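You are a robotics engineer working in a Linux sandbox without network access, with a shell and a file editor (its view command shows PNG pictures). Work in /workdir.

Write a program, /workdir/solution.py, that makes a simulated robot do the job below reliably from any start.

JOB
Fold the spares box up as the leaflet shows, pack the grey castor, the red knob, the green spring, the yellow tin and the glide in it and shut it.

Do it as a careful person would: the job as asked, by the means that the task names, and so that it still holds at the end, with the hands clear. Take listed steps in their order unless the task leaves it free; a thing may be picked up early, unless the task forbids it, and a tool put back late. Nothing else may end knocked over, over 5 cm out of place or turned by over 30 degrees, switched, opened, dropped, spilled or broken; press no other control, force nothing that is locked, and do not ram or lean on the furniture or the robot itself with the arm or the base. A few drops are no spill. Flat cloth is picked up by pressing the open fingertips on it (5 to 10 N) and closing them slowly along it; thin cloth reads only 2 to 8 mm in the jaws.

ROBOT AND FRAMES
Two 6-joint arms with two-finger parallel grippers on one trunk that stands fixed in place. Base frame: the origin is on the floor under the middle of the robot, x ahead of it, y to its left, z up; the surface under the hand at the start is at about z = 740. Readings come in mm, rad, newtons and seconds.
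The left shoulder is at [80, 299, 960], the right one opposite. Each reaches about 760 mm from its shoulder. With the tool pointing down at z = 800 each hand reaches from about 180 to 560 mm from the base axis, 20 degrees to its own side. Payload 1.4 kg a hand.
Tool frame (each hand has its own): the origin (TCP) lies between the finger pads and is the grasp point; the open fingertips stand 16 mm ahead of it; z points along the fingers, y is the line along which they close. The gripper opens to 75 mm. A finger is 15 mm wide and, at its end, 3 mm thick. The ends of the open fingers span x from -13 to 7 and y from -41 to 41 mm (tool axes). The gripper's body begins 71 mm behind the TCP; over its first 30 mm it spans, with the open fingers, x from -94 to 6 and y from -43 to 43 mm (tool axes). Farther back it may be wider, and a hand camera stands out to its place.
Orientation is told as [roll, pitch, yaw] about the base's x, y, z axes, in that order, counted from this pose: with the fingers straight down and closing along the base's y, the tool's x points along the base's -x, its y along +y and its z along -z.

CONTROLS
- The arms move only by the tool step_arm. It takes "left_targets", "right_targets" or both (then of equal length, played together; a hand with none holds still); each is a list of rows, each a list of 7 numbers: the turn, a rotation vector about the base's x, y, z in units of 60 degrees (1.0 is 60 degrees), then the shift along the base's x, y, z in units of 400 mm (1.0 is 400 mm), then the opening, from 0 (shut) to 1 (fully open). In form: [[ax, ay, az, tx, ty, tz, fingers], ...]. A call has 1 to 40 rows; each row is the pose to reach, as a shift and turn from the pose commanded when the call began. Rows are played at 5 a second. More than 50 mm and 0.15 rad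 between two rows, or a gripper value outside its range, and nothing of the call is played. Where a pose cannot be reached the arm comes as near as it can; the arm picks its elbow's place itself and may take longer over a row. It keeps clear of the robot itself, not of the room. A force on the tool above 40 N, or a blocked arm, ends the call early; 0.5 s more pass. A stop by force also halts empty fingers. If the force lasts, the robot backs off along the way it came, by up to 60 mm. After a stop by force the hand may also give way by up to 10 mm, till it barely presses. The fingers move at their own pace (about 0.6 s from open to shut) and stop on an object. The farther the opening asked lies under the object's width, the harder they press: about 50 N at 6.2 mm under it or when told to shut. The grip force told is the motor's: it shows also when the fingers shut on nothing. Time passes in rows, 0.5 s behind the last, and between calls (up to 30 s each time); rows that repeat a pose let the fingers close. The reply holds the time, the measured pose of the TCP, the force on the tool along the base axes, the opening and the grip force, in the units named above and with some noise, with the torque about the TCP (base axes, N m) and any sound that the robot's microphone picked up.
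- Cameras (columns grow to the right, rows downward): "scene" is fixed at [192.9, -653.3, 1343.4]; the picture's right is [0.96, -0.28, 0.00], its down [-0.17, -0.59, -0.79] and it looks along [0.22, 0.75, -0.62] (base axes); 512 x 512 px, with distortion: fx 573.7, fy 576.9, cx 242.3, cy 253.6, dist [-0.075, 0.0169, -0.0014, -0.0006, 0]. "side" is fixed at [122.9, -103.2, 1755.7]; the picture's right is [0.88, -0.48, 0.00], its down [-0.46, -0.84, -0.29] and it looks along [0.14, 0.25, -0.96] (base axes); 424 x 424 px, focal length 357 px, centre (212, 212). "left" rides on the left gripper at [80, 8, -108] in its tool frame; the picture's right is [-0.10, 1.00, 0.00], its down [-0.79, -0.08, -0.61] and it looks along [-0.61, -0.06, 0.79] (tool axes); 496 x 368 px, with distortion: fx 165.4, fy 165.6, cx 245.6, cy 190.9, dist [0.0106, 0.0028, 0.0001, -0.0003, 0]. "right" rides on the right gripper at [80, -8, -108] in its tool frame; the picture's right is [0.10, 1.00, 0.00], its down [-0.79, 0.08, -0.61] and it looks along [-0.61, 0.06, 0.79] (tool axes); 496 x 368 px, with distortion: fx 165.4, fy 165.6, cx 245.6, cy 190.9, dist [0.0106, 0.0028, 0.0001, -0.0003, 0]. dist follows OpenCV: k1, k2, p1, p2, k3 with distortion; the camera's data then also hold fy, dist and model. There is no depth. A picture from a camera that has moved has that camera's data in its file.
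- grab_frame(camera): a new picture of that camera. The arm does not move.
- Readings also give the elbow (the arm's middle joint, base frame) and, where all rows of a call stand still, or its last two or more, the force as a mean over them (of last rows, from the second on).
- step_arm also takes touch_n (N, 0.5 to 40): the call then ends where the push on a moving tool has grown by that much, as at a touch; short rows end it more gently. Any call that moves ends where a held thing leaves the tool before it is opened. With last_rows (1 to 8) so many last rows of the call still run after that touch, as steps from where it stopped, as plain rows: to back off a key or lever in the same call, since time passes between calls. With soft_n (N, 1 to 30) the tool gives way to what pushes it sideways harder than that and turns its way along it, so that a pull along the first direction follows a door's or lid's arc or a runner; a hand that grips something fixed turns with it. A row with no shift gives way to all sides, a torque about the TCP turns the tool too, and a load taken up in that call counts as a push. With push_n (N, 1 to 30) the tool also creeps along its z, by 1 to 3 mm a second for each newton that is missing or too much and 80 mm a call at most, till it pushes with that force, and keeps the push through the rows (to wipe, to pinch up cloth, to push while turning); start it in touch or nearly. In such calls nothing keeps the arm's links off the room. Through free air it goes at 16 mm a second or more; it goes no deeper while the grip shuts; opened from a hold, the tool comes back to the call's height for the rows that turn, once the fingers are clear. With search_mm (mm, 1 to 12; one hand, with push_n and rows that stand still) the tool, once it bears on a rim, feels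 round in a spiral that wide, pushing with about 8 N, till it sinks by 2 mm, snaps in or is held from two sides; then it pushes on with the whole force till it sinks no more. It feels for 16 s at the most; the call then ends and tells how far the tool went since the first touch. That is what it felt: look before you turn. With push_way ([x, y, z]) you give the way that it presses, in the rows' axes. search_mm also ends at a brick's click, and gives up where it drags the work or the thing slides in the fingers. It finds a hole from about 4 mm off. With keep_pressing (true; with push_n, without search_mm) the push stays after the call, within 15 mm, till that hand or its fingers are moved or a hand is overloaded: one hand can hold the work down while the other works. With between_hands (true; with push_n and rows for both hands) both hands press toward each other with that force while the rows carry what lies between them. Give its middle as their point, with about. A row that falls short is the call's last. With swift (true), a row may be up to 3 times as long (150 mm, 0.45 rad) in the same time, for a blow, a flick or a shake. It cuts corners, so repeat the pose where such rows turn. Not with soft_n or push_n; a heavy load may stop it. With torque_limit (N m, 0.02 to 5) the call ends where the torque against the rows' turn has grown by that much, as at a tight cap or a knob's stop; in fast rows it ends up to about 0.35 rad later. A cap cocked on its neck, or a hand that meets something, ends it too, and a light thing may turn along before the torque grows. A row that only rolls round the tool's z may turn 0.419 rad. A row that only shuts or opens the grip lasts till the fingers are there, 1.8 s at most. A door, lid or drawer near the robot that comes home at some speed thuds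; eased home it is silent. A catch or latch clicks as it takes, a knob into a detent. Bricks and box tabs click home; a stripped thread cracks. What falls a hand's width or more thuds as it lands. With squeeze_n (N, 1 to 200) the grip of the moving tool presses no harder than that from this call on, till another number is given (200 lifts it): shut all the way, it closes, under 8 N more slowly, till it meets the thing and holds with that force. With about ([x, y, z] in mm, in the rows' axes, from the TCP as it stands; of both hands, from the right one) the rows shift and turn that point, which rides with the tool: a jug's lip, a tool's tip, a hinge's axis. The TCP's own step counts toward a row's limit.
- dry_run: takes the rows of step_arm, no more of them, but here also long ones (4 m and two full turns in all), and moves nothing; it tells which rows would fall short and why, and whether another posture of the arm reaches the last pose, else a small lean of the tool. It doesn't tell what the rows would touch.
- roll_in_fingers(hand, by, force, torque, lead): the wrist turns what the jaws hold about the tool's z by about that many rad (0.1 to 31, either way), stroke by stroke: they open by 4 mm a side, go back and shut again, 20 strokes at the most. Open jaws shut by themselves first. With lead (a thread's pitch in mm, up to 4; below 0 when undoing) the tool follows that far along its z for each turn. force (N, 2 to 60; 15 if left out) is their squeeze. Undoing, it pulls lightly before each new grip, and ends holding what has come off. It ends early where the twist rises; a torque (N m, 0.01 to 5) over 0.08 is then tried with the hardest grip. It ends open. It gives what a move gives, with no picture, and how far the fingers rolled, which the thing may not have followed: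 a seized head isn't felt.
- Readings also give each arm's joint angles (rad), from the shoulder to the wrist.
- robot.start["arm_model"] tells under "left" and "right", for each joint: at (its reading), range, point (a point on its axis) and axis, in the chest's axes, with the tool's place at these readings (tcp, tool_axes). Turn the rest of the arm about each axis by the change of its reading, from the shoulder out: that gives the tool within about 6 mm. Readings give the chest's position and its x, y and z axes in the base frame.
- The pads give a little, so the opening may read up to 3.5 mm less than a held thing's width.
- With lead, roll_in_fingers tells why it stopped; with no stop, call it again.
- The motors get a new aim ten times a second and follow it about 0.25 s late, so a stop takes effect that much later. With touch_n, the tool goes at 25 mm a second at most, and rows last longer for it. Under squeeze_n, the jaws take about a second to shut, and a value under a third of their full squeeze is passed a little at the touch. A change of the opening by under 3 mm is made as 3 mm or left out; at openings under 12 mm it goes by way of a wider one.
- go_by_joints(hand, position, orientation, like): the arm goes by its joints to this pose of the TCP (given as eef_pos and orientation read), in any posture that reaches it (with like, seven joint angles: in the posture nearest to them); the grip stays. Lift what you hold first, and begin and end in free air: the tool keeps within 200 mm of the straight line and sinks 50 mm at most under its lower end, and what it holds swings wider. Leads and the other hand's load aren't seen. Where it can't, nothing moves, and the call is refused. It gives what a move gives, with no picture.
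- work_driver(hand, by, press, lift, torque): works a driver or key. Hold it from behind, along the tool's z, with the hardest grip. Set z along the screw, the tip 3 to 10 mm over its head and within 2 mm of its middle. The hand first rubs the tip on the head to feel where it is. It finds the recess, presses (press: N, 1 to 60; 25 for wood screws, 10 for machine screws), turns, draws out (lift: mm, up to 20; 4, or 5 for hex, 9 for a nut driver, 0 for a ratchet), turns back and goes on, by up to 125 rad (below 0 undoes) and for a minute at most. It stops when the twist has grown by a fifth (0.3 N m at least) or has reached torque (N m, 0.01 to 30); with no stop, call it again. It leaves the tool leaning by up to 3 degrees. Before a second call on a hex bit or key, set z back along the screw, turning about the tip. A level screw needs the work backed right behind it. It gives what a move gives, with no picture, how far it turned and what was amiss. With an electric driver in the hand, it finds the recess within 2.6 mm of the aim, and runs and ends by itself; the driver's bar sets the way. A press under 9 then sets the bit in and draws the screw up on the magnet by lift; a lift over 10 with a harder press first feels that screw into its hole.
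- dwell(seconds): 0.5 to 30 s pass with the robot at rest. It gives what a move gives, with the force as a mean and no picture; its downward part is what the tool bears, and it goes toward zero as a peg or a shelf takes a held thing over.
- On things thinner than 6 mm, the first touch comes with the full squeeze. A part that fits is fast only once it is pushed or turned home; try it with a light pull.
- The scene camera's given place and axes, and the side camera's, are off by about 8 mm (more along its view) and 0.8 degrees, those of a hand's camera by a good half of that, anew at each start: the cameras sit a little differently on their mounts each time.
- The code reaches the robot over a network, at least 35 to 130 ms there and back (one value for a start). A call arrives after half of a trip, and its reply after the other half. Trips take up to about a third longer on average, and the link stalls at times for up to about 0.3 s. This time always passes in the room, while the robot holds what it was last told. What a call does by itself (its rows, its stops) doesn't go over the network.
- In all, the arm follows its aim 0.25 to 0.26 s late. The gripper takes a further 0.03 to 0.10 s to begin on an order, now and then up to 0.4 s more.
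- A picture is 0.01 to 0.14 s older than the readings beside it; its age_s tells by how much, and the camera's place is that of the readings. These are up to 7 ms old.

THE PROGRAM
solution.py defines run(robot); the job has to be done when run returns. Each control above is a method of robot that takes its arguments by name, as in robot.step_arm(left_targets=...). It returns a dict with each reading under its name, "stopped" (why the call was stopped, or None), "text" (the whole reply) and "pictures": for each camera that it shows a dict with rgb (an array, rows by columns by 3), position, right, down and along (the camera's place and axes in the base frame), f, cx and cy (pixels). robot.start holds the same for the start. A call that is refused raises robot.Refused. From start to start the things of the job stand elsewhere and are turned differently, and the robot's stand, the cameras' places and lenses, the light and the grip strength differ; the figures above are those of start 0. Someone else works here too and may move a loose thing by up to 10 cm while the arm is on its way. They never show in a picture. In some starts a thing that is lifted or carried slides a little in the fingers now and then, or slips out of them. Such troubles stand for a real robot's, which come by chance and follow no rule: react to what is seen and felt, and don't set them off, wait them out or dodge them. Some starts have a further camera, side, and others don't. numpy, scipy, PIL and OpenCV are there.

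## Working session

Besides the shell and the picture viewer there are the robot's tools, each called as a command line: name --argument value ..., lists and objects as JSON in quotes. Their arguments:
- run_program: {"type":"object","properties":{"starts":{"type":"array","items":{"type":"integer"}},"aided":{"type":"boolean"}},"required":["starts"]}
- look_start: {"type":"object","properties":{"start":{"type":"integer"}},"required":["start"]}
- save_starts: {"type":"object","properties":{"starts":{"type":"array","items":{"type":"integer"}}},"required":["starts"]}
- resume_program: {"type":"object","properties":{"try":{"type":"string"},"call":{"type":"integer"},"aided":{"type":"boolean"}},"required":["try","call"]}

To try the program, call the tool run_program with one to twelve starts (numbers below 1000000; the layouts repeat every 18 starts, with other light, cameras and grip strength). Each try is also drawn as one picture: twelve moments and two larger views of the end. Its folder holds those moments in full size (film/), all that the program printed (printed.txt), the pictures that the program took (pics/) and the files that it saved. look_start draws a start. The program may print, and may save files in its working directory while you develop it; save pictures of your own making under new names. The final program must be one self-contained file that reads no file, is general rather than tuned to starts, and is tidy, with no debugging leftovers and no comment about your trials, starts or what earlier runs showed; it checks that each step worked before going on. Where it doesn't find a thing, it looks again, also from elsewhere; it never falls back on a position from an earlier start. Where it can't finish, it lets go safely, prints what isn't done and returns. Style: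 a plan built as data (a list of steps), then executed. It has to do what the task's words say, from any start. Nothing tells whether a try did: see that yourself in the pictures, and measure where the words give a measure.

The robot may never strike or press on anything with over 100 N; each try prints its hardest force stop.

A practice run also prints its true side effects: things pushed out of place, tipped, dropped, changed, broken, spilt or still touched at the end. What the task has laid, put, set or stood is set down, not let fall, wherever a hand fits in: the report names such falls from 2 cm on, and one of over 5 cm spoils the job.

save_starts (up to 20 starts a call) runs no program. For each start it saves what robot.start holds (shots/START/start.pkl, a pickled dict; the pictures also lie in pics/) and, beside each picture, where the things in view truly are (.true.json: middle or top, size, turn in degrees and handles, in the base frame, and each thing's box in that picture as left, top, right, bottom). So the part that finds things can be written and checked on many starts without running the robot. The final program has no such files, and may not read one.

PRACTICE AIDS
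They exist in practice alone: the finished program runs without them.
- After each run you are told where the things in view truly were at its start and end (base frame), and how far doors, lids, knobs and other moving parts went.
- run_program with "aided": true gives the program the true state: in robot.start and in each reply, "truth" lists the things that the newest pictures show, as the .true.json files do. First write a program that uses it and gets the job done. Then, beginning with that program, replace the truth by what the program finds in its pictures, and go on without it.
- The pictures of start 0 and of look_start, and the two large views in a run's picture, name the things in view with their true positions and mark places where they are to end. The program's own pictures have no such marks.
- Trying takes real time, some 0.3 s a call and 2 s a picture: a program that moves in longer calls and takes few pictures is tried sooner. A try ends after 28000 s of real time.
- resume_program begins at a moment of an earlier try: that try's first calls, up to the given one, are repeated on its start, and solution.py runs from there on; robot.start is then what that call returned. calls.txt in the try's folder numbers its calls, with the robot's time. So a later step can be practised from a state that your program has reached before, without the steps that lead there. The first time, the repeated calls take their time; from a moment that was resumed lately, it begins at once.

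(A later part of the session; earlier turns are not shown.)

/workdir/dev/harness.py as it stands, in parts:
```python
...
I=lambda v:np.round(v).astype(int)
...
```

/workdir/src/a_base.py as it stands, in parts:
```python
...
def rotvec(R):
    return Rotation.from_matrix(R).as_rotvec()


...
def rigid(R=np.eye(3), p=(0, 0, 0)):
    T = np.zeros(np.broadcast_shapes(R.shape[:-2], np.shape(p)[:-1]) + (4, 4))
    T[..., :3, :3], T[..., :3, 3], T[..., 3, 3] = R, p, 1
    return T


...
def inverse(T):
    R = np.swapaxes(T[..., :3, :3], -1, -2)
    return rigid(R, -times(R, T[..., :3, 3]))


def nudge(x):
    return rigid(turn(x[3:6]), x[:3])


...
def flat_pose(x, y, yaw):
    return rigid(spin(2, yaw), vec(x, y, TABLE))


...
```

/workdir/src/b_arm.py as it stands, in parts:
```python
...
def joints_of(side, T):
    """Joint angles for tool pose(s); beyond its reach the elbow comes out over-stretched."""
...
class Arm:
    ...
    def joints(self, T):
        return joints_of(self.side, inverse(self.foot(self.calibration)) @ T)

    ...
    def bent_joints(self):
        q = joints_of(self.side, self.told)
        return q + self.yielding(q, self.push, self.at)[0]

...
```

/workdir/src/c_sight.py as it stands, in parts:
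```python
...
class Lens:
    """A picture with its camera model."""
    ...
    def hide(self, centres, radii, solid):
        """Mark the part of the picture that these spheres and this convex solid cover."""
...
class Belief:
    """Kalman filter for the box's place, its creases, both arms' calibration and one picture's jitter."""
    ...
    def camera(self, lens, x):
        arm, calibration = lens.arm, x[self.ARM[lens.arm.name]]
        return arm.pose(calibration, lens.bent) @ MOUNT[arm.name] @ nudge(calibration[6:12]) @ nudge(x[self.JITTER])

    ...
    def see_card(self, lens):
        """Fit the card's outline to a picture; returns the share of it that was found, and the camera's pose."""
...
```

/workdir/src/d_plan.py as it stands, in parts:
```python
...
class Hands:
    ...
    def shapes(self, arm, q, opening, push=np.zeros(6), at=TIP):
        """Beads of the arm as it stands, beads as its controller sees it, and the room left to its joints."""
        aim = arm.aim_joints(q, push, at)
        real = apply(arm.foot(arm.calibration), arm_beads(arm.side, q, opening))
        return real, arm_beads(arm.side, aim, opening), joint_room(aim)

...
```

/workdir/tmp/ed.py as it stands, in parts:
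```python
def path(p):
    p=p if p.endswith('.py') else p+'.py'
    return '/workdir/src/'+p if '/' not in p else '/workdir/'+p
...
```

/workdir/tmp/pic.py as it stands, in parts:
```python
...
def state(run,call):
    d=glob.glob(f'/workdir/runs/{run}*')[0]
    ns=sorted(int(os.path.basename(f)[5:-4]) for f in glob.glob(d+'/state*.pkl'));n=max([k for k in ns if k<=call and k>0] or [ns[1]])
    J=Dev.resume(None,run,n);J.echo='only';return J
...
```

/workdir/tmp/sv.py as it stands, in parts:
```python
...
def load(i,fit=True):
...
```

```bash
cd /workdir; ls runs | tail -20; cat solution.py; cat runs/071_start69/printed.txt | cut -c1-260 | head -60; ls runs/071_start69 runs/071_start69/pics | head -80
```

```text
067_start45
067_start46
067_start49
067_start50
067_start52
068_start54
068_start55
068_start57
068_start58
068_start59
068_start62
068_start64
068_start65
068_start66
068_start68
068_start69
068_start71
069_start71
070_start69
071_start69
import sys; sys.path.insert(0,'/workdir/dev')
from harness import *
@brief
def run(robot):
    J=Dev.resume(robot,'068_start69',24);J.echo=True;arm=J.arms[0]
    m=J.cracking('right side').moves(arm,np.array([0,-1,0,47.]))
    J.park(J.arms[1]);P=m[0].pose
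    J.travel(arm,shift(-50,35,0)@P,OPEN).wait(1);J.play()
    def show():
        for k in range(2):
            r=robot.dwell(seconds=0.5);print('  ',r['left_joint angles'],r['left_force'],r['left_ft_torque'])
        return r
    for u in (1,.7,.4,.2,0,.5):
        arm.go(shift(-50*u,35*u,0)@P).wait(1);J.play()
        print(u,'aim',np.round(joints_of(1,arm.aim),3).tolist(),'\n   now',np.round(joints_of(1,arm.told),3).tolist(),arm.force);r=show()
        lens=J.picture(arm);print('   fit',round(J.belief.fitted([lens])[0],2))
    print(r['text'])
1 aim [0.491, 0.889, 1.235, 0.976, 1.543, 1.986] 
   now [0.486, 0.873, 1.244, 0.967, 1.55, 1.979] [-4.   1.9 -0.3]
   [0.487, 0.874, 0.0, 1.241, 0.97, 1.55, 1.979] [-3.7, 2.8, 0.6] [0.01, -0.05, -0.06]
   [0.487, 0.874, 0.0, 1.241, 0.97, 1.55, 1.979] [-3.5, 2.0, 0.2] [-0.01, -0.05, -0.04]
   fit 0.9
0.7 aim [0.496, 0.97, 1.082, 1.046, 1.543, 1.991] 
   now [0.49, 0.955, 1.088, 1.043, 1.549, 1.982] [-2.2  1.  -0.3]
   [0.49, 0.955, 0.0, 1.089, 1.044, 1.55, 1.983] [-4.4, 2.6, -0.9] [0.0, -0.04, -0.01]
   [0.49, 0.955, 0.0, 1.087, 1.044, 1.55, 1.983] [-3.8, 3.0, -0.1] [0.02, -0.03, -0.04]
   fit 0.88
0.4 aim [0.5, 1.067, 0.897, 1.134, 1.543, 1.995] 
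   now [0.494, 1.063, 0.886, 1.14, 1.55, 1.985] [-8.7  4.4 -0.2]
   [0.494, 1.059, 0.0, 0.892, 1.136, 1.55, 1.984] [-5.6, 3.5, 0.0] [0.0, -0.06, 0.0]
   [0.494, 1.059, 0.0, 0.892, 1.136, 1.55, 1.984] [-5.2, 2.9, -0.7] [0.0, -0.02, -0.07]
   fit 0.85
0.2 aim [0.503, 1.147, 0.74, 1.21, 1.543, 1.998] 
   now [0.498, 1.132, 0.763, 1.202, 1.55, 1.99] [-8.1  5.1 -0.8]
   [0.497, 1.134, 0.0, 0.754, 1.204, 1.55, 1.99] [-7.9, 4.5, -0.5] [-0.04, -0.06, -0.05]
   [0.497, 1.134, 0.0, 0.754, 1.204, 1.55, 1.99] [-7.4, 5.1, -0.9] [0.0, -0.06, -0.02]
   fit 0.86
0 aim [0.506, 1.264, 0.509, 1.323, 1.542, 2.001] 
   now [0.5, 1.249, 0.513, 1.274, 1.55, 1.991] [-10.7   5.8  -1.5]
   [0.501, 1.248, 0.0, 0.524, 1.229, 1.55, 1.991] [-11.3, 5.5, -1.6] [-0.23, -0.56, -0.03]
   [0.501, 1.248, 0.0, 0.517, 1.227, 1.55, 1.991] [-10.5, 5.7, -1.9] [-0.26, -0.51, -0.04]
   fit 0.81
0.5 aim [0.487, 1.011, 0.978, 1.092, 1.544, 1.98] 
   now [0.492, 1.036, 0.971, 1.108, 1.55, 1.985] [10. -5. -1.]
   [0.49, 1.031, 0.0, 0.963, 1.101, 1.546, 1.984] [7.3, -4.5, 0.0] [0.05, 0.04, 0.02]
   [0.49, 1.031, 0.0, 0.963, 1.101, 1.546, 1.984] [7.7, -4.6, -0.6] [0.08, 0.06, 0.05]
   fit 0.85
time_s: 75.0
left_eef_pos: [500.2, 14.7, 810.8]
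left_orientation: [-0.032, 0.04, 1.492]
left_force: [7.7, -4.6, -0.6]
left_mean force: [7.97, -4.69, -0.58]
left_ft_torque: [0.08, 0.06, 0.05]
left_width: 74.9
left_grip_force: 0.1
left_joint angles: [0.49, 1.031, 0.0, 0.963, 1.101, 1.546, 1.984]
left_elbow: [278.0, 184.1, 1094.7]
right_eef_pos: [306.1, -408.2, 944.7]
right_orientation: [-0.033, -0.065, -0.311]
right_force: [-2.3, 0.5, -1.1]
right_mean force: [-1.73, 0.94, -0.61]
right_ft_torque: [-0.04, -0.01, -0.02]
right_width: 74.9
right_grip_force: 0.0
right_joint angles: [-0.384, 0.101, 0.0, 1.85, 1.124, 1.599, -0.073]
right_elbow: [103.0, -318.0, 1223.1]
chest position: [0.2, 0.0, 960.0]
chest axes: [[1.0, 0.0, 0.0], [0.0, 1.0, 0.0], [0.0, 0.0, 1.0]]
runs/071_start69:
calls.txt
film
film.png
pics
printed.txt
solution.py

runs/071_start69/pics:
032_right.json
032_right.png
039_left.json
039_left.png
044_left.json
044_left.png
048_left.json
048_left.png
053_left.json
053_left.png
058_left.json
058_left.png
062_left.json
062_left.png
```

```bash
cd /workdir; sed -n 1,70p runs/068_start69/log.txt | cut -c1-250; python3 - <<'E'
import pickle
s=pickle.load(open('shots/0/start.pkl','rb'))
for k,v in s['arm_model'].items():
    print(k)
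    print(v)
E
```

```text
0 ===== 0 find the blank and the spares t=0 real=0
12   fit True [3, 4, 7, 8, 11, 12] 0.90 d [-39.1   5.9   0.8]
24   fit True [15] 0.98 d [-0.7  0.5  0. ]
24   fit True [16] 0.97 d [-0.3 -0.3 -0. ]
24   fit True [19] 0.92 d [-0.1 -0.1  0. ]
24   fit True [20] 0.68 d [ 0.   0.1 -0. ]
24   fit True [23] 0.98 d [-0.1  0.2 -0. ]
24   fit True [24] 0.93 d [-0.  -0.   0.1]
24 grey castor [ 307 -254]/0 true [ 327 -252  760]/5 tilt 90
24 red knob [ 540 -188]/0 true [ 559 -187  756]/-10 tilt 0
24 green spring [ 456 -322]/120 true [ 476 -321  753]/124 tilt 90
24 yellow tin [578 286]/0 true [597 285 751]/251 tilt 0
24 glide [453 457]/0 true [469 457 760]/63 tilt 0
24 ===== 1 fold the side walls up t=48 real=93
24 room 7 392,18,-3:4.0 392,18,-3:4.0* 405,-15,0:5.1** 405,25,0:4.9* 405,-15,7:3.8** 405,25,-7:4.2* 8s
24 pick right side 392,18,-3:4.0 392,18,-3:4.0* 405,-15,0:5.1** 405,-15,-7:3.7* 10s
24 choose cracking 0.45 left [ 0. -1.  0. 47.] None 0.6s
27   fit False [27] 0.06 d [0. 0. 0.]
27 TROUBLE the box is not where it was ['stand_up:43', 'crack:62', 'begin:91', 'look:137']
28 !! stopped in row 4 (left hand): the force on the tool passed its limit at 40 N (the readings ('left', array([-11,   6,  -7]), [0.5, 1.3, 0.0, 0.56, 1.18, 1.55, 2.0])
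28 TROUBLE again a move was cut short: stopped in row 4 (left hand): the force on the tool passed its limit at 40 N (the readings are from after the stop); the commanded pose is now the measured one ['recover:167', 'let_go:147', 'play:76']
28 room 7 392,18,-3:4.0 392,18,-3:4.0* 405,-15,0:5.1** 405,25,0:4.9* 405,-15,7:3.8** 405,25,-7:4.2* 9s
28 pick right side 392,18,-3:4.0 392,18,-3:4.0* 405,-15,0:5.1** 405,-15,-7:3.6* 11s
28 choose cracking 0.45 left [ 0. -1.  0. 47.] None 0.5s
30   fit True [30] 0.62 d [17.9 -6.7  0.3]
31 !! stopped in row 3 (left hand): the force on the tool passed its limit at 40 N (the readings ('left', array([10, -5, -2]), [0.5, 1.25, 0.0, 0.53, 1.22, 1.54, 1.99])
31 TROUBLE a move was cut short: stopped in row 3 (left hand): the force on the t ['stand_up:43', 'crack:67', 'play:76']
38   view right 88 [-160 -160  136] 90 3.3s
41   view left 167 [-160  240  136] -90 1.1s
43   fit True [40, 43] 0.96 d [-15.9   6.9  -0.2]
43 B 394 18 -3.1 
45 T 410 18 -3.0
45 room 8 394,18,-3:4.0 394,18,-3:4.0* 405,-15,0:5.1** 405,-15,7:3.8** 405,25,-7:4.2* 405,-55,0:4.8** 10s
45 pick right side 394,18,-3:4.0 394,18,-3:4.0* 405,-15,0:5.1** 405,-15,-7:3.7* 13s
45 choose cracking 0.43 left [ 0. -1.  0. 47.] None 0.2s
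47   fit False [47] 0.05 d [0. 0. 0.]
47 TROUBLE the box is not where it was ['stand_up:43', 'crack:62', 'begin:91', 'look:137']
48 !! stopped in row 4 (left hand): the force on the tool passed its limit at 40 N (the readings ('left', array([-1,  0, -2]), [0.49, 1.21, 0.0, 0.54, 1.2, 1.53, 1.99])
48 TROUBLE again a move was cut short: stopped in row 4 (left hand): the force on the tool passed its limit at 40 N (the readings are from after the stop); the commanded pose is now the measured one ['recover:167', 'let_go:147', 'play:76']
48 room 8 394,18,-3:4.0 394,18,-3:4.0* 405,-15,0:5.1** 405,-15,7:3.8** 405,25,-7:4.2* 405,-55,0:4.8** 12s
48 pick right side 394,18,-3:4.0 394,18,-3:4.0* 405,-15,0:5.1** 405,-15,-7:3.7* 14s
48 choose cracking 0.43 left [ 0. -1.  0. 47.] None 0.2s
50   fit True [50] 0.74 d [10.7 -7.2 -0.3]
51 !! stopped in row 3 (left hand): the force on the tool passed its limit at 40 N (the readings ('left', array([ 4, -1, -1]), [0.5, 1.3, 0.0, 0.51, 1.21, 1.55, 1.99])
51 TROUBLE a move was cut short: stopped in row 3 (left hand): the force on the t ['stand_up:43', 'crack:67', 'play:76']
52 !! stopped in row 2 (left hand): the force on the tool passed its limit at 40 N (the readings ('left', array([ 8, -5, -2]), [0.5, 1.3, 0.0, 0.55, 1.18, 1.55, 1.99])
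52 TROUBLE again a move was cut short: stopped in row 2 (left hand): the force on the tool passed its limit at 40 N (the readings are from after the stop); the commanded pose is now the measured one ['recover:167', 'let_go:147', 'play:76']
52 aside yellow tin
52 plan_carry yellow tin left [100.   5.] 15 0.1s
54   fit True [54] 0.87 d [ 8.6 10.7  0.8]
54   score 0.88
54   sight yellow tin 21.4 [598 294]/0 true [597 285 751]/251 tilt 0
54 plan_carry yellow tin left [340.  20.] 30 0.2s
56   fit True [56] 0.89 d [-17.1  -0.7  -1. ]
56   score 0.87
56   sight yellow tin 13.5 [585 288]/0 true [597 285 751]/251 tilt 0
56 plan_carry yellow tin left [100.   5.] 15 0.0s
58   fit False [58] 0.14 d [0. 0. 0.]
58   score 0.32 0.56
58 room 7 404,11,-3:4.5 404,11,-3:4.5* 405,-15,0:4.6** 405,25,0:4.5* 405,-15,7:3.6** 405,25,-7:3.2* 49s
58 TROUBLE the yellow tin is not where it was ['stand_up:37', 'pick:61', 'pick:227', 'make_room:58', 'make_room:214']
65   view right 93 [-160 -160  136] 90 0.7s
68   view left 183 [-160  240  136] -90 3.3s
70   fit True [67, 70] 0.97 d [-2.6 -2.4  0.5]
70 B 393 19 -3.1 
72 T 410 18 -3.0
82 !! None ['left hand out of reach, approached as far as the arm can: row 14 (row 14: joint 4 at its end (1 is at the shoulder); short by 6.0 mm and 0.052 rad)']
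83 !! None ['left hand out of reach, approached as far as the arm can: row 1 (row 1: joint 4 at its end (1 is at the shoulder); short by 15.0 mm and 0.105 rad)']
84 !! None ['left hand out of reach, approached as far as the arm can: row 1 (row 1: joint 4 at its end (1 is at the shoulder); short by 10.0 mm and 0.07 rad)']
85 !! None ['left hand out of reach, approached as far as the arm can: row 1 (row 1: joint 4 at its end (1 is at the shoulder); short by 6.0 mm and 0.052 rad)']
left
{'at': [0.03718, 0.36059, 0.0, 1.50779, 1.27217, 1.5776, 0.03648], 'range': [[-2.58309, 3.01942], [-1.53589, 2.05949], [0.0, 0.0], [0.03491, 3.05433], [-1.53589, 1.53589], [0.03491, 3.10669], [-2.05949, 2.05949]], 'point': [[60.0, 300.0, -40.9], [80.0, 299.2, 0.0], [80.0, 299.2, 0.0], [173.1, 295.8, 247.0], [424.7, 286.4, 232.5], [464.3, 284.9, 158.6], [424.8, 286.6, 123.2]], 'axis': [[0.0, 0.0, -1.0], [0.0372, 0.9993, 0.0], [0.0, 0.0, 0.0], [0.0372, 0.9993, 0.0], [0.0372, 0.9993, 0.0], [0.9993, -0.0372, 0.001], [-0.0012, -0.0068, 1.0]], 'slides': [False, False, False, False, False, False, False], 'tcp': [381.0, 287.6, -7.8], 'tool_axes': [[-1.0, 0.0008, -0.0012], [0.0008, 1.0, 0.0068], [0.0012, 0.0068, -1.0]]}
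right
{'at': [0.55851, 0.29706, 0.0, 1.49575, 1.34111, 1.57743, 0.55606], 'range': [[-2.58309, 3.01942], [-1.53589, 2.05949], [0.0, 0.0], [0.03491, 3.05433], [-1.53589, 1.53589], [0.03491, 3.10669], [-2.05949, 2.05949]], 'point': [[60.0, -300.0, -40.9], [76.9, -289.4, 0.0], [76.9, -289.4, 0.0], [142.5, -248.4, 252.4], [356.3, -114.8, 257.0], [390.3, -93.6, 183.3], [357.2, -114.6, 147.7]], 'axis': [[0.0, 0.0, 1.0], [-0.5299, 0.848, 0.0], [0.0, 0.0, 0.0], [-0.5299, 0.848, 0.0], [-0.5299, 0.848, 0.0], [-0.848, -0.5299, -0.0077], [0.0101, -0.0016, -0.9999]], 'slides': [False, False, False, False, False, False, False], 'tcp': [314.5, -114.9, 16.3], 'tool_axes': [[-0.9999, -0.0024, -0.01], [-0.0024, 1.0, -0.0016], [0.0101, -0.0016, -0.9999]]}
```

```bash
cd /workdir; export OMP_NUM_THREADS=1 OPENBLAS_NUM_THREADS=1; cat > tmp/q3.py <<'E'
import sys;sys.path.insert(0,'/workdir/tmp')
from pic import *
np.set_printoptions(precision=2,suppress=True,linewidth=160)
rows=[]
for d in sorted(glob.glob('/workdir/runs/06[5-8]_*')):
    st=sorted(glob.glob(d+'/state*.pkl'),key=lambda f:int(os.path.basename(f)[5:-4]))
    if len(st)<2: continue
    try: S=pickle.load(open(st[-1],'rb'))
    except Exception as e: print(d,e);continue
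    cal={a.name:a.calibration for a in S['arms']}
    for f in glob.glob(d+'/pics/*t.json'):
        n=f.split('_')[-1][:-5]
        p=json.load(open(f));U,_,V=np.linalg.svd(np.c_[p['right'],p['down'],p['along']])
        T=rigid(U@V,p['position'])@inverse(MOUNT[n]);q=joints_of(1 if n=='left' else -1,T)
        rows.append((d[-11:],os.path.basename(f),q,cal[n][:6]))
print(len(rows))
for key,name in ((lambda r:-(r[2][3]+r[3][3]),'q3'),(lambda r:r[2][2]+r[3][2],'q2')):
    print(name);seen={}
    for r in sorted(rows,key=key):
        seen[r[0]]=seen.get(r[0],0)+1
        if seen[r[0]]<=2: print(*r)
        if len(seen)>12: break
E
python3 tmp/q3.py
```

```text
5091
q3
068_start62 000_left.json [0.69 0.14 1.52 1.47 1.57 0.69] [-0.   -0.01 -0.    0.07  0.03 -0.03]
068_start68 000_right.json [0.16 0.09 1.55 1.51 1.57 0.16] [ 0.   -0.01  0.01  0.02  0.02 -0.04]
068_start69 099_left.json [0.22 0.53 0.86 1.42 1.43 0.03] [-0.   -0.   -0.    0.1  -0.    0.02]
067_start50 000_right.json [0.17 0.08 1.58 1.48 1.56 0.17] [ 0.   -0.    0.    0.02  0.02 -0.04]
068_start69 014_left.json [ 0.47  0.44  1.31  1.4   1.56 -0.67] [-0.   -0.   -0.    0.1  -0.    0.02]
067_start38 918_left.json [ 0.47  0.49  1.2   1.51  1.56 -0.69] [-0.01 -0.01 -0.   -0.04 -0.03  0.  ]
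067_start52 000_left.json [0.72 0.2  1.48 1.46 1.56 0.72] [-0.   -0.01  0.    0.01 -0.01 -0.02]
068_start62 014_left.json [ 0.46  0.43  1.31  1.4   1.56 -0.68] [-0.   -0.01 -0.    0.07  0.03 -0.03]
068_start65 015_right.json [ 0.47  0.44  1.31  1.41  1.56 -0.67] [-0.01  0.   -0.01  0.06 -0.01  0.03]
067_start49 248_left.json [0.51 1.22 0.45 1.44 1.54 0.51] [-0.   -0.01  0.    0.02  0.02 -0.06]
067_start37 247_left.json [ 0.62  1.2   0.48  1.47  1.58 -1.28] [-0.01 -0.02  0.01 -0.01 -0.02 -0.01]
067_start39 199_right.json [ 0.3   1.23  0.47  1.5   1.12 -1.97] [ 0.   -0.01  0.   -0.05  0.    0.04]
067_start49 000_right.json [0.53 0.25 1.42 1.47 1.58 0.52] [ 0.   -0.01  0.01 -0.02 -0.02  0.07]
068_start66 281_right.json [ 0.44  1.06  0.78  1.45  1.56 -1.36] [-0.   -0.01  0.    0.   -0.02 -0.02]
067_start38 949_left.json [ 0.46  0.48  1.22  1.49  1.55 -0.7 ] [-0.01 -0.01 -0.   -0.04 -0.03  0.  ]
067_start45 013_left.json [ 0.47  0.44  1.31  1.4   1.56 -0.67] [ 0.   -0.01  0.    0.05  0.02  0.03]
068_start54 425_right.json [0.5  1.2  0.48 1.41 1.56 0.35] [-0.   -0.02  0.    0.04  0.    0.02]
q2
068_start69 145_left.json [0.5  1.3  0.41 1.37 1.56 1.99] [-0.   -0.   -0.    0.1  -0.    0.02]
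067_start49 248_left.json [0.51 1.22 0.45 1.44 1.54 0.51] [-0.   -0.01  0.    0.02  0.02 -0.06]
067_start39 199_right.json [ 0.3   1.23  0.47  1.5   1.12 -1.97] [ 0.   -0.01  0.   -0.05  0.    0.04]
067_start45 152_right.json [0.31 1.24 0.47 1.43 1.54 1.58] [ 0.01 -0.   -0.   -0.    0.02 -0.05]
068_start54 425_right.json [0.5  1.2  0.48 1.41 1.56 0.35] [-0.   -0.02  0.    0.04  0.    0.02]
068_start69 061_left.json [0.5  1.21 0.48 1.21 1.54 1.99] [-0.   -0.   -0.    0.1  -0.    0.02]
067_start42 549_left.json [0.1  1.28 0.49 1.33 1.2  1.14] [ 0.   -0.01 -0.01  0.03  0.03 -0.02]
067_start37 247_left.json [ 0.62  1.2   0.48  1.47  1.58 -1.28] [-0.01 -0.02  0.01 -0.01 -0.02 -0.01]
067_start49 181_right.json [0.27 1.3  0.48 1.24 1.26 1.38] [ 0.   -0.01  0.01 -0.02 -0.02  0.07]
068_start58 597_left.json [0.14 1.23 0.49 0.86 1.67 0.13] [-0.01 -0.02  0.01  0.   -0.03 -0.01]
068_start57 181_left.json [ 0.59  1.19  0.5   1.27  1.06 -1.11] [ 0.   -0.    0.   -0.02  0.02  0.04]
068_start66 141_right.json [ 0.47  1.27  0.5   1.4   1.55 -0.82] [-0.   -0.01  0.    0.   -0.02 -0.02]
068_start58 214_left.json [0.54 1.2  0.51 1.43 1.6  0.47] [-0.01 -0.02  0.01  0.   -0.03 -0.01]
068_start65 074_right.json [0.54 1.21 0.54 1.1  1.31 0.71] [-0.01  0.   -0.01  0.06 -0.01  0.03]
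068_start71 075_left.json [0.51 1.23 0.54 1.06 1.35 1.36] [-0.01 -0.   -0.    0.04 -0.03 -0.  ]
067_start46 156_right.json [ 0.51  1.13  0.54  1.38  1.29 -1.13] [-0.   -0.01  0.    0.01  0.02 -0.05]
```

```bash
cd /workdir; grep -h -o "joint [0-9] at its end" runs/06[4-9]*/log.txt | sort | uniq -c; for f in runs/06[4-9]*/log.txt; do n=$(grep -c "at its end" $f); [ $n -gt 0 ] && echo $f $n $(grep -o "[a-z]* hand out of reach\|joint [0-9] at" $f | sort | uniq -c | tr '\n' ' '); done; sed -n 70,130p runs/068_start69/log.txt | cut -c1-220; sed -n 78,100p runs/068_start69/calls.txt | cut -c1-200
```

```text
     22 joint 4 at its end
      1 joint 6 at its end
runs/067_start38/log.txt 4 4 joint 4 at 4 left hand out of reach
runs/067_start39/log.txt 1 1 joint 6 at 1 right hand out of reach
runs/068_start69/log.txt 27 18 joint 4 at 28 left hand out of reach
85 !! None ['left hand out of reach, approached as far as the arm can: row 1 (row 1: joint 4 at its end (1 is at the shoulder); short by 6.0 mm and 0.052 rad)']
86 !! None ['left hand out of reach, approached as far as the arm can: row 1 (row 1: joint 4 at its end (1 is at the shoulder); short by 14.0 mm and 0.122 rad)']
86 TROUBLE again a move was cut short: out of reach ['recover:172', 'find_again:176', 'views:194', 'play:76']
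86 room 8 393,19,-3:4.0 393,19,-3:3.9* 405,-15,0:5.0** 405,-15,7:3.6** 405,25,-7:4.1* 405,-55,0:4.7** 12s
86 pick right side 393,19,-3:4.0 393,19,-3:3.9* 405,-15,0:5.0** 405,-15,-7:3.5* 14s
86 choose cracking 0.43 left [ 0. -1.  0. 47.] None 0.2s
88 !! None ['left hand out of reach, approached as far as the arm can: row 1 (row 1: joint 4 at its end (1 is at the shoulder); short by 33.0 mm and 0.052 rad)']
89 !! None ['left hand out of reach, approached as far as the arm can: row 1 (row 1: joint 4 at its end (1 is at the shoulder); short by 29.0 mm and 0.052 rad)']
90 !! None ['left hand out of reach, approached as far as the arm can: row 1 (row 1: joint 4 at its end (1 is at the shoulder); short by 27.0 mm and 0.052 rad)']
90 TROUBLE a move was cut short: out of reach ['stand_up:43', 'crack:62', 'begin:90', 'play:76']
91 !! None ['left hand out of reach, approached as far as the arm can: row 1 (row 1: joint 4 at its end (1 is at the shoulder); short by 31.0 mm and 0.052 rad)']
92 !! None ['left hand out of reach, approached as far as the arm can: row 1 (row 1: joint 4 at its end (1 is at the shoulder); short by 30.0 mm and 0.052 rad)']
93 !! None ['left hand out of reach, approached as far as the arm can: row 1 (row 1: joint 4 at its end (1 is at the shoulder); short by 28.0 mm and 0.052 rad)']
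93 TROUBLE again a move was cut short: out of reach ['recover:167', 'let_go:147', 'play:76']
93 room 7 393,19,-3:3.9 393,19,-3:3.9* 405,-15,0:5.0** 405,25,0:4.7* 405,-15,7:3.7** 405,25,-7:4.1* 8s
93 pick right side 393,19,-3:3.9 393,19,-3:3.9* 405,-15,0:5.0** 405,-15,-7:3.5* 9s
93 choose cracking 0.44 left [ 0. -1.  0. 47.] None 0.1s
94 !! None ['left hand out of reach, approached as far as the arm can: row 1 (row 1: joint 4 at its end (1 is at the shoulder); short by 30.0 mm and 0.052 rad)']
95 !! None ['left hand out of reach, approached as far as the arm can: row 1 (row 1: joint 4 at its end (1 is at the shoulder); short by 24.0 mm and 0.035 rad)']
96 !! None ['left hand out of reach, approached as far as the arm can: row 1 (row 1: joint 4 at its end (1 is at the shoulder); short by 20.0 mm and 0.035 rad)']
96 TROUBLE a move was cut short: out of reach ['stand_up:43', 'crack:62', 'begin:90', 'play:76']
97 !! None ['left hand out of reach, approached as far as the arm can: row 1 (row 1: joint 4 at its end (1 is at the shoulder); short by 31.0 mm and 0.07 rad)']
98 !! None ['left hand out of reach, approached as far as the arm can: row 1 (row 1: joint 4 at its end (1 is at the shoulder); short by 33.0 mm and 0.07 rad)']
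99 !! None ['left hand out of reach, approached as far as the arm can: row 1 (row 1: joint 4 at its end (1 is at the shoulder); short by 31.0 mm and 0.052 rad)']
99 TROUBLE again a move was cut short: out of reach ['recover:167', 'let_go:147', 'play:76']
99 room 7 393,19,-3:3.9 393,19,-3:3.9* 405,-15,0:5.0** 405,25,0:4.7* 405,-15,7:3.7** 405,25,-7:4.1* 8s
99 pick right side 393,19,-3:3.9 393,19,-3:3.9* 405,-15,0:5.0** 405,-15,-7:3.5* 10s
99 choose cracking 0.44 left [ 0. -1.  0. 47.] None 0.1s
100 !! stopped in row 2 (left hand): the force on the tool passed its limit at 40 N (the readings ('left', array([-28,   9, -12]), [0.32, 1.01, 0.0, 0.54, 1.2, 1.3, -0.73])
100 TROUBLE a move was cut short: stopped in row 2 (left hand): the force on the t ['stand_up:43', 'crack:62', 'begin:90', 'play:76']
101 !! stopped in row 1 (left hand): the force on the tool passed its limit at 40 N (the readings ('left', array([ 7, -3,  2]), [0.32, 1.06, 0.0, 0.53, 1.23, 1.3, -0.73])
101 TROUBLE again a move was cut short: stopped in row 1 (left hand): the force on the tool passed its limit at 40 N (the readings are from after the stop); the commanded pose is now the measured one ['recover:167', 'let
101 room 7 393,19,-3:3.9 393,19,-3:3.9* 405,-15,0:5.0** 405,25,0:4.7* 405,-15,7:3.7** 405,25,-7:4.1* 15s
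101 pick right side 393,19,-3:3.9 393,19,-3:3.9* 405,-15,0:5.0** 405,-15,-7:3.5* 16s
101 choose cracking 0.44 left [ 0. -1.  0. 47.] None 0.4s
102 !! None ["left hand out of reach, approached as far as the arm can: row 32 (row 32: the arm can't take that pose from this posture; short by 6.0 mm and 0.052 rad)"]
103 !! None ['left hand out of reach, approached as far as the arm can: row 2 (row 2: joint 4 at its end (1 is at the shoulder); short by 10.0 mm and 0.105 rad)']
104 !! stopped in row 1 (left hand): the force on the tool passed its limit at 40 N (the readings ('left', array([-15,  10,   3]), [0.51, 1.42, 0.0, 0.3, 1.3, 1.48, 1.79])
104 TROUBLE a move was cut short: stopped in row 1 (left hand): the force on the t ['stand_up:43', 'crack:62', 'begin:90', 'play:76']
107 !! stopped in row 4 (left hand): the arm was blocked; the commanded pose is now the measured  ('left', array([-10,   5,  -6]), [0.54, 1.53, 0.0, 0.0, 1.57, 1.51, 1.8])
109 !! None ['left hand out of reach, approached as far as the arm can: row 1 (row 1: joint 3, 4 at its end (1 is at the shoulder); short by 11.0 mm and 0.0 rad)']
110 !! None ['left hand out of reach, approached as far as the arm can: row 1 (row 1: joint 3, 4 at its end (1 is at the shoulder); short by 20.0 mm and 0.0 rad)']
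111 !! None ['left hand out of reach, approached as far as the arm can: row 1 (row 1: joint 3, 4 at its end (1 is at the shoulder); short by 28.0 mm and 0.0 rad)']
112 !! None ['left hand out of reach, approached as far as the arm can: row 1 (row 1: joint 3, 4 at its end (1 is at the shoulder); short by 38.0 mm and 0.0 rad)']
113 !! None ['left hand out of reach, approached as far as the arm can: row 1 (row 1: joint 3, 4 at its end (1 is at the shoulder); short by 37.0 mm and 0.07 rad)']
114 !! None ['left hand out of reach, approached as far as the arm can: row 1 (row 1: joint 3, 4 at its end (1 is at the shoulder); short by 32.0 mm and 0.07 rad)']
115 !! None ['left hand out of reach, approached as far as the arm can: row 1 (row 1: joint 3, 4 at its end (1 is at the shoulder); short by 34.0 mm and 0.07 rad)']
115 TROUBLE again a move was cut short: out of reach ['recover:167', 'let_go:154', 'park:271', 'play:76']
115 room 7 393,19,-3:3.9 393,19,-3:3.9* 405,-15,0:5.0** 405,25,0:4.7* 405,-15,7:3.7** 405,25,-7:4.1* 7s
115 pick right side 393,19,-3:3.9 393,19,-3:3.9* 405,-15,0:5.0** 405,-15,-7:3.5* 9s
115 choose cracking 0.43 left [ 0. -1.  0. 47.] None 0.2s
117 !! None ['left hand out of reach, approached as far as the arm can: row 1 (row 1: joint 3, 4 at its end (1 is at the shoulder); short by 18.0 mm and 0.087 rad)']
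118 !! None ['left hand out of reach, approached as far as the arm can: row 2 (row 2: joint 3, 4 at its end (1 is at the shoulder); short by 18.0 mm and 0.105 rad)']
120   fit True [120] 0.70 d [18.1 -9.9 -0.1]
121 touch [79  0 69] plan [80  0  3] w74.2 [ 0  0 -8] F [  3  -3 -29] 
122 !! stopped in row 1 (left hand): the arm was blocked (hand on something outside); the command ('left', array([-4,  3,  2]), [0.49, 1.26, 0.0, 0.36, 1.35, 1.53, 1.98])
122 TROUBLE a move was cut short: stopped in row 1 (left hand): the arm was blocke ['stand_up:43', 'crack:70', 'play:76']
125 !! stopped in row 4 (left hand): the arm was blocked (hand on something outside); the command ('left', array([-10,   3,  -2]), [0.45, 1.09, 0.0, 0.62, 1.22, 1.47, 1.92])
129   view left 166 [-160  240  136] -90 1.3s
132   view right 88 [-160 -160  136] 90 1.0s
134   fit True [131, 134] 0.87 d [-13.1  11.5   0.7]
78 239.2 s step_arm
79 239.3 s grab_frame
80 239.4 s grab_frame
81 243.9 s step_arm
82 247.4 s step_arm
83 248.2 s step_arm
84 248.9 s step_arm
85 249.7 s step_arm
86 250.5 s step_arm
87 263.8 s step_arm
88 264.8 s step_arm
89 265.6 s step_arm
90 266.4 s step_arm
91 267.2 s step_arm
92 268.0 s step_arm
93 268.8 s step_arm
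94 277.6 s step_arm
95 278.4 s step_arm
96 279.2 s step_arm
97 280.2 s step_arm
98 281.0 s step_arm
99 281.8 s step_arm
100 292.1 s step_arm
```

```bash
cd /workdir; export OMP_NUM_THREADS=1 OPENBLAS_NUM_THREADS=1; cat > tmp/g1.py <<'E'
import sys;sys.path.insert(0,'/workdir/tmp')
from pic import *
np.set_printoptions(precision=3,suppress=True,linewidth=200)
L={0:(341,47,-12),1:(343,-37,25),2:(325,-40,-9),3:(379,-30,-9),4:(380,-38,2),5:(323,-19,-24),6:(499,-163,-2),7:(409,-158,-7),8:(444,-48,-14),9:(378,-168,4),10:(323,-126,-28),11:(344,61,-9),12:(434,-121,-15),13:(447,-7,-8),14:(268,21,-162),15:(410,18,-3),16:(466,-51,-11),17:(384,-124,17)}
out=[]
for d in sorted(glob.glob('/workdir/runs/06[7-8]_*')):
    n=int(d.split('start')[1])%18
    st=sorted(glob.glob(d+'/state*.pkl'),key=lambda f:int(os.path.basename(f)[5:-4]))
    S=pickle.load(open(st[1],'rb'));x=S['belief'].x
    out.append((n,x[:2]-L[n][:2],*[np.r_[a.calibration[:6],a.calibration[12:15]/1000] for a in S['arms']]))
for o in sorted(out,key=lambda o:o[0]): print(o[0],np.round(o[1]),I(o[2]*1000),I(o[3]*1000))
E
python3 tmp/g1.py
```

```text
0 [-3. -1.] [  5 -13   4 -19   2   9  -5   2   0] [ -7 -10   6  35  -4  18   4  -2  -2]
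0 [-3. -1.] [  6 -11   0 -17   3  11  -5   2   0] [-5 -7 -1 42  0 17  4 -3 -2]
1 [4. 1.] [ -7 -12   6 -12 -27 -13   3   2  -1] [  2  -7   5 -35   7  13  -4  -1   0]
1 [ 3. -0.] [ -7 -12   8 -10 -28 -12   3   2   0] [  2  -9   7 -37   9  14  -4  -2   0]
2 [7. 3.] [ -9 -13  -1 -44 -33   4  -4   5  -1] [-14  -9   2 -13 -58  19   3  -4  -1]
3 [6. 1.] [ -2 -10   7 -26  10  36   1   2  -1] [  0 -10   5 -48   3  42  -4  -2   1]
3 [7. 2.] [ -2  -7   9 -27  11  39   2   2  -1] [  1  -1  -4 -50   2  41  -5  -2   2]
4 [5. 1.] [-11  -8   2   2 -36 -14   3   3  -2] [ -1  -9   0 -45 -17  34  -5  -3   1]
5 [ 7. -2.] [  0  -9   1 -51 -19 -26  -5   1  -2] [ -7  -5   8 -11 -12 -46   4   0   1]
5 [ 6. -1.] [  1 -10   2 -51 -17 -23  -4   2  -2] [ -5  -7   7  -7 -10 -42   3  -1   1]
6 [-1.  1.] [  0  -8  -2  26  20 -33   3  -2  -6] [  7  -6   2 -11  30 -43  -4   2   0]
7 [ 1. -5.] [ -4 -14   7 -15 -38  23  -1   1  -4] [ -5  -5   3   2  11 -49   0   0   0]
8 [-4.  3.] [ -5 -13   4  55  14 -36   5   0  -4] [  6  -7   7 -17  -1  10  -5   0   0]
9 [-5. -1.] [ -2 -10   6  41  12  23   4  -2  -3] [  5  -7   3   0  20 -56  -4   2  -1]
10 [ 1. -3.] [ -3 -11   5 -15 -31 -42  -2   0  -4] [ -5  -8   3  12  18 -47   2   1   2]
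10 [ 4. -1.] [ -7  -8   0 -13 -33 -44   0   3  -4] [ -4  -9   5  17  19 -31   0  -1  10]
11 [-4.  1.] [  2  -9   1 -22 -10 -17  -6   3   0] [-11  -6   3  51 -17  22   6  -3  -2]
12 [-2.  1.] [ -3 -14   9  16  -2   0   1   0  -5] [ -4  -5   4   0 -24 -21  -1  -1   1]
13 [-1.  6.] [ -6  -9   5  17  11 -74   2   0  -3] [ -2 -10  12 -17 -20  68  -2  -1   0]
14 [-3. -1.] [  3  -9   7  -3   0 -63  -1   0  -1] [ -1 -12  10  20  14 -38   3   1  -3]
14 [-3. -0.] [  4  -8   6   0   8 -59  -1  -1   0] [  0 -11   8  23  15 -38   2   2  -2]
15 [-18.   0.] [ -4 -11   9  93  -9  16   4   2  -5] [ -1  -8   9  67 -28 -48   0  -3  -2]
16 [ 4. -1.] [ -4  -8   4   2 -13 -20   5   1  -3] [  8  -9   4 -47  36  31  -7  -1   1]
17 [-0.  0.] [-13   0  -5  39 -32  -4   7   1  -2] [ -1  -4  -4 -31   2  24  -8  -1   2]
```

```bash
cd /workdir; export OMP_NUM_THREADS=1 OPENBLAS_NUM_THREADS=1; cat > tmp/g2.py <<'E'
import sys;sys.path.insert(0,'/workdir/tmp')
from pic import *
np.set_printoptions(precision=2,suppress=True,linewidth=200)
def load(f):
    p=json.load(open(f));p['rgb']=np.array(Image.open(f[:-4]+'png'))[...,:3];p['cam']=f.split('_')[-1][:-5];return p
def pnp(J,p,box):
    arm=[a for a in J.arms if a.name==p['cam']][0]
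    lens=Lens(p,J.gains[arm],arm);arm.told=lens.pose@inverse(MOUNT[arm.name]);arm.push=np.zeros(6);arm.heading=np.zeros(6);lens.bent=arm.bent_joints();lens.pose=J.belief.camera(lens,J.belief.x)
    lens.hide(J.shapes(arm,arm.joints(arm.pose()),75)[0],RADII,SHELF)
    b=copy.deepcopy(J.belief);b.P=np.eye(len(b.x))*1e-10;i=Belief.ARM[arm.name]
    b.P[i[12:15],i[12:15]]=12**2;b.P[i[3:6],i[3:6]]=0.02**2
    share,pose=b.see_card(lens)
    T=box@inverse(b.box())@pose@inverse(MOUNT[arm.name]@nudge(b.x[i[6:12]]))
    return arm,share,arm.told,T
if __name__=='__main__':
  J=state('068_start69',24);box=flat_pose(410,18,rad(-3))
  for f in sorted(glob.glob('/workdir/runs/068_start69/pics/0[0-6]*t.json'))+sorted(glob.glob('/workdir/runs/071_start69/pics/*left.json')):
    arm,share,R,T=pnp(J,load(f),box)
    q,qt=joints_of(arm.side,R),joints_of(arm.side,T)
    print(f[-14:-5],'%.2f'%share,I(R[:3,3]),I(T[:3,3]-R[:3,3]),I(rotvec(T[:3,:3]@R[:3,:3].T)*1000),q,I((qt-q)*1000))
E
python3 tmp/g2.py
```

```text
/000_left 0.98 [326 530 951] [  0 -14   1] [-66  68  24] [-0.63  0.44  1.41  1.29  1.58 -0.63] [ 21  62 -78 110 -15  44]
000_right 0.98 [261 -84 990] [  2 -12   1] [-35  63  47] [0.72 0.2  1.56 1.37 1.57 0.72] [-33  49 -51  74 -13 -81]
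/004_left 0.98 [300 298 947] [-2  2  1] [-4 90 26] [0.   0.05 1.91 1.18 1.56 0.  ] [-12  74 -67  82  -4  13]
005_right 0.98 [ 297 -303  945] [ 2 -2  2] [29 65 51] [-0.01  0.05  1.91  1.19  1.57 -0.01] [-13  66 -66  66 -25 -65]
/009_left 0.99 [ 399  199 1035] [-4 10 -4] [21 93 24] [0.31 0.3  1.24 1.37 1.64 0.12] [-27  70 -80 105  -7  -1]
010_right 0.97 [ 400 -198 1036] [ 0 -7 -2] [-10  79  52] [0.31 0.31 1.23 1.38 1.64 0.12] [-24  71 -91  94 -28 -72]
/014_left 0.97 [384 166 975] [-1 13  1] [45 84 27] [ 0.47  0.44  1.31  1.4   1.56 -0.67] [-30  75 -96 116   4  -3]
015_right 0.85 [ 383 -168  974] [ 4 -9  1] [-13  73  46] [ 0.46  0.43  1.32  1.39  1.56 -0.68] [-29  68 -93  98 -17 -76]
/019_left 0.98 [367 137 896] [ 1 13  0] [39 85 25] [0.44 0.4  1.67 0.98 1.57 0.41] [-33  69 -88 113   1  -8]
020_right 0.98 [ 365 -138  895] [  2 -10   2] [-14  76  50] [0.44 0.41 1.67 1.   1.59 0.47] [-30  63 -87  98 -21 -79]
/024_left 0.92 [336 155 856] [ 0 16 -1] [47 83 27] [ 0.53  0.33  1.93  0.8   1.57 -0.36] [-42  62 -68 101   0 -16]
025_right 0.68 [ 335 -157  855] [  2 -13   1] [-15  68  48] [ 0.53  0.34  1.93  0.81  1.58 -0.31] [-41  40 -51  78 -23 -88]
/029_left 0.98 [353 170 846] [ -2  11 -10] [33 84 16] [0.42 0.11 2.29 0.34 1.72 0.56] [-32  65 -52  75  -9 -13]
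030_right 0.93 [ 352 -172  845] [-2 -9 -5] [-31  75  60] [0.42 0.12 2.28 0.36 1.73 0.62] [-30  49 -50  69 -32 -85]
/035_left 0.21 [544 -17 829] [-15  18  -3] [ 63 109  40] [0.5  1.24 0.5  1.24 1.55 2.  ] [ -12  126 -276  275    6   28]
/039_left 0.88 [553 -22 867] [-13  22 -21] [65 93 26] [0.5  1.17 0.51 1.22 1.54 1.99] [-20  28  -1  87  14   4]
052_right 0.55 [ 252 -124  876] [  6 -16   0] [-50  67  50] [ 0.85  0.11  2.13  0.84  1.58 -0.63] [ -56   43  -40   79  -18 -105]
/056_left 0.64 [285 243 900] [-2 11 -5] [46 85 28] [ 0.43 -0.11  2.25  0.95  1.57 -1.22] [-33  79 -45  62   8  -6]
/061_left 0.21 [557 -22 855] [-17  19  -4] [ 66 112  44] [0.5  1.21 0.48 1.21 1.54 1.99] [ -11  114 -251  266   11   32]
/065_left 0.94 [548 -14 836] [ -9  24 -15] [55 85 32] [0.5  1.23 0.5  1.24 1.55 1.99] [-27  45 -49 105  10   3]
/039_left 0.91 [477  31 815] [ 3 16 -6] [59 79 28] [0.49 0.88 1.24 0.97 1.55 1.98] [ -27   84 -141  155   17    1]
/044_left 0.93 [491  21 816] [ 3 17 -7] [60 81 28] [0.49 0.95 1.09 1.04 1.55 1.98] [ -26  100 -172  172   16    2]
/048_left 0.93 [507  10 816] [ 2 18 -8] [62 81 28] [0.49 1.06 0.89 1.14 1.55 1.99] [ -26  123 -220  197   17    2]
/053_left 0.95 [515   3 814] [ 0 19 -8] [62 80 27] [0.5  1.13 0.75 1.2  1.55 1.99] [ -25  147 -270  222   18    2]
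/058_left 0.94 [545 -14 821] [ -8  25 -14] [58 83 31] [0.5  1.25 0.51 1.23 1.55 1.99] [-29  45 -51 107  12   2]
/062_left 0.90 [501  15 811] [ 1 14 -7] [59 80 23] [0.49 1.03 0.96 1.1  1.55 1.98] [ -20  114 -203  187   16    3]
```

```bash
cd /workdir; grep -B2 -A2 "at its end" runs/067_start38/log.txt runs/067_start39/log.txt | cut -c1-250; grep -h "out of reach" runs/06[4-8]*/log.txt | grep -o "(row [0-9]*: [^;]*" | sed 's/row [0-9]*: //' | sort | uniq -c; cat tmp/offall.py; ls tmp
```

```text
runs/067_start38/log.txt-888   fit False [888] 0.23 d [0. 0. 0.]
runs/067_start38/log.txt-888 TROUBLE the box is not where it was ['close_up:125', 'shut_lid:117', 'begin:77', 'look:137']
runs/067_start38/log.txt:889 !! None ['left hand out of reach, approached as far as the arm can: row 1 (row 1: joint 4 at its end (1 is at the shoulder); short by 9.0 mm and 0.017 rad)']
runs/067_start38/log.txt:890 !! None ['left hand out of reach, approached as far as the arm can: row 1 (row 1: joint 4 at its end (1 is at the shoulder); short by 8.0 mm and 0.017 rad)']
runs/067_start38/log.txt:891 !! None ['left hand out of reach, approached as far as the arm can: row 1 (row 1: joint 4 at its end (1 is at the shoulder); short by 8.0 mm and 0.017 rad)']
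runs/067_start38/log.txt:892 !! None ['left hand out of reach, approached as far as the arm can: row 1 (row 1: joint 4 at its end (1 is at the shoulder); short by 7.0 mm and 0.017 rad)']
runs/067_start38/log.txt-898   view left 54 [-80 320 206] 0 0.4s
runs/067_start38/log.txt-901   view right 199 [  0  80 136] -90 2.1s
--
runs/067_start39/log.txt-827 choose swinging_lid 2.93 left [  0. -30. -42.   0.] [  0. -10. 135. -20.  28.] 0.2s
runs/067_start39/log.txt-829   fit True [829] 0.53 d [ 1.3 -8.4  0.4]
runs/067_start39/log.txt:830 !! None ['right hand out of reach, approached as far as the arm can: row 1 (row 1: joint 6 at its end (1 is at the shoulder); short by 11.0 mm and 0.017 rad)']
runs/067_start39/log.txt-831 hold [ -4 -11   9] plan [  0 -10   6] w0.0 [  0   0 -11] F [  0   1 -14] 
runs/067_start39/log.txt-834   fit True [834] 0.93 d [-0.   6.4 -0.2]
      9 (joint 3, 4 at its end (1 is at the shoulder)
     22 (joint 4 at its end (1 is at the shoulder)
      1 (joint 6 at its end (1 is at the shoulder)
      1 (the arm can't take that pose from this posture
      7 (the arm would meet the other arm
     36 (the arm would meet the robot's body
import sys; sys.path.insert(0,'/workdir/dev')
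from harness import *
W=pickle.load(open('/workdir/tmp/worlds.pkl','rb'))
class O(Dev):
    rows=0;echo='only'
    def play(s,**k):
        s.rows+=max(len(a.rows) for a in s.arms)+2.5;s.now=s.rows/5
        for a in s.arms:
            a.rows=[];a.aim=a.last_row;a.width=max(a.opening,2)+10*(a.opening==48);a.told=chain(a.side,a.q-a.calibration[:6]-a.yielding(a.q,a.push,a.at)[0])[2]
        s.clicks+=2
    def look(s,arm): s.rows+=5
    def picture(s,arm): return None
    def fit(s,l): return True
    def note(s,*a): pass
    def save(s): pass
    def place_leaflet(s): pass
    def sight(s,*a): return 0
    def check_load(s,*a): pass
    def inspect(s,g=()):
        n=len(s.view_box([name for guesses in g for name in guesses[0]]))
        if n<2: s.log('VIEWS',n)
    def sink(s,arm,holder,*m): s.follow(arm,m,holder);s.play()
    def roll_front(s): s.tiny=1;super().roll_front();s.tiny=0
    def crack_w(s): pass
    def recover(s): s.let_go()
    def drive(s,arm,holder,path,angles,lead=0): s.follow(arm,path[::12]+path[-1:],holder);s.play();return angles[-1]
    def crack(s,n): super().crack(n);s.belief.expect_folds({'top':8,'inner':5} if n=='inner' else {n:14},1)
    def fold_over(s,n,a):
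        super().fold_over(n,a)
        if n.endswith('side'): s.belief.expect_folds({n:90,n[:-4]+'front ear':-22,n[:-4]+'back ear':-22},1)
        if n.endswith('wing'): s.belief.expect_folds({n:96},1)
    def shut_lid(s): super().shut_lid();s.belief.expect_folds({'back':88,'lid':93,'flap':85},1)
    def survey(s):
        w=s.world;s.spares=make_spares();s.belief.x[:3]=w['box'];s.obstacles=[moved(LEAFLET,w['leaflet'])]
        for n in s.spares: s.spares[n].pose=w['spares'][n]
        o=apply(s.belief.box(),edge_points(panel_frames({})));s.first_edge,s.middle=o[:,0].min(),o[:,1].mean()
        s.log('views',len(s.views(s.FIRST_VIEWS)),len(s.views(s.CLOSE_VIEWS)),len(s.views(s.MORE_VIEWS)))
if __name__=='__main__':
    for i in sys.argv[1].split(','):
        J=O(Fake());J.world=W[int(i)];t=time.time();print('#####',i);J.work(last=int(sys.argv[2]) if len(sys.argv)>2 else 99);print('cpu',round(time.time()-t))
K.sh
L.sh
a.png
a.txt
a1.py
a2.py
a3.py
an.py
b.txt
beads.py
c1.py
c2.py
c3.py
cal1.py
cal2.py
cal3.py
cal4.py
cal5.py
cal6.py
cal7.py
cal8.py
cal9.py
cast.pkl
cast2.py
cast3.py
cast4.py
cast5.py
cast6.py
cast7.py
castdata.py
col.py
crop.py
dbg.py
dry.py
e1.py
e2.py
e3.py
ed.py
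end.py
fits.pkl
fuse.py
g.py
g1.py
g2.py
geo.py
kin0.py
leaf.png
leaf.py
m.jpg
m.py
m0.png
m1.png
m2.png
map.log
map.pkl
map.py
mont.py
mos.png
o0.txt
o1.txt
o3.txt
o4.txt
o6.txt
oA.txt
off1.py
off2.py
off3.py
off4.py
off5.py
offall.py
offpack.py
ortho.py
p1.py
p2.py
p3.py
p4.py
p5.py
p6.py
pic.py
pp.py
prof
q3.py
r1.py
r2.py
r3.py
r4.py
r5.py
r6.py
rect.py
s.py
sol_062.py
sol_dev.py
sv.py
sv0.pkl
sv1.pkl
sv10.pkl
sv11.pkl
sv12.pkl
sv13.pkl
sv14.pkl
sv15.pkl
sv16.pkl
sv17.pkl
sv2.pkl
sv3.pkl
sv4.pkl
sv5.pkl
sv6.pkl
sv7.pkl
sv8.pkl
sv9.pkl
t1.py
t2.py
t3.py
tape.py
top.py
top2.py
truth.py
worlds.pkl
```

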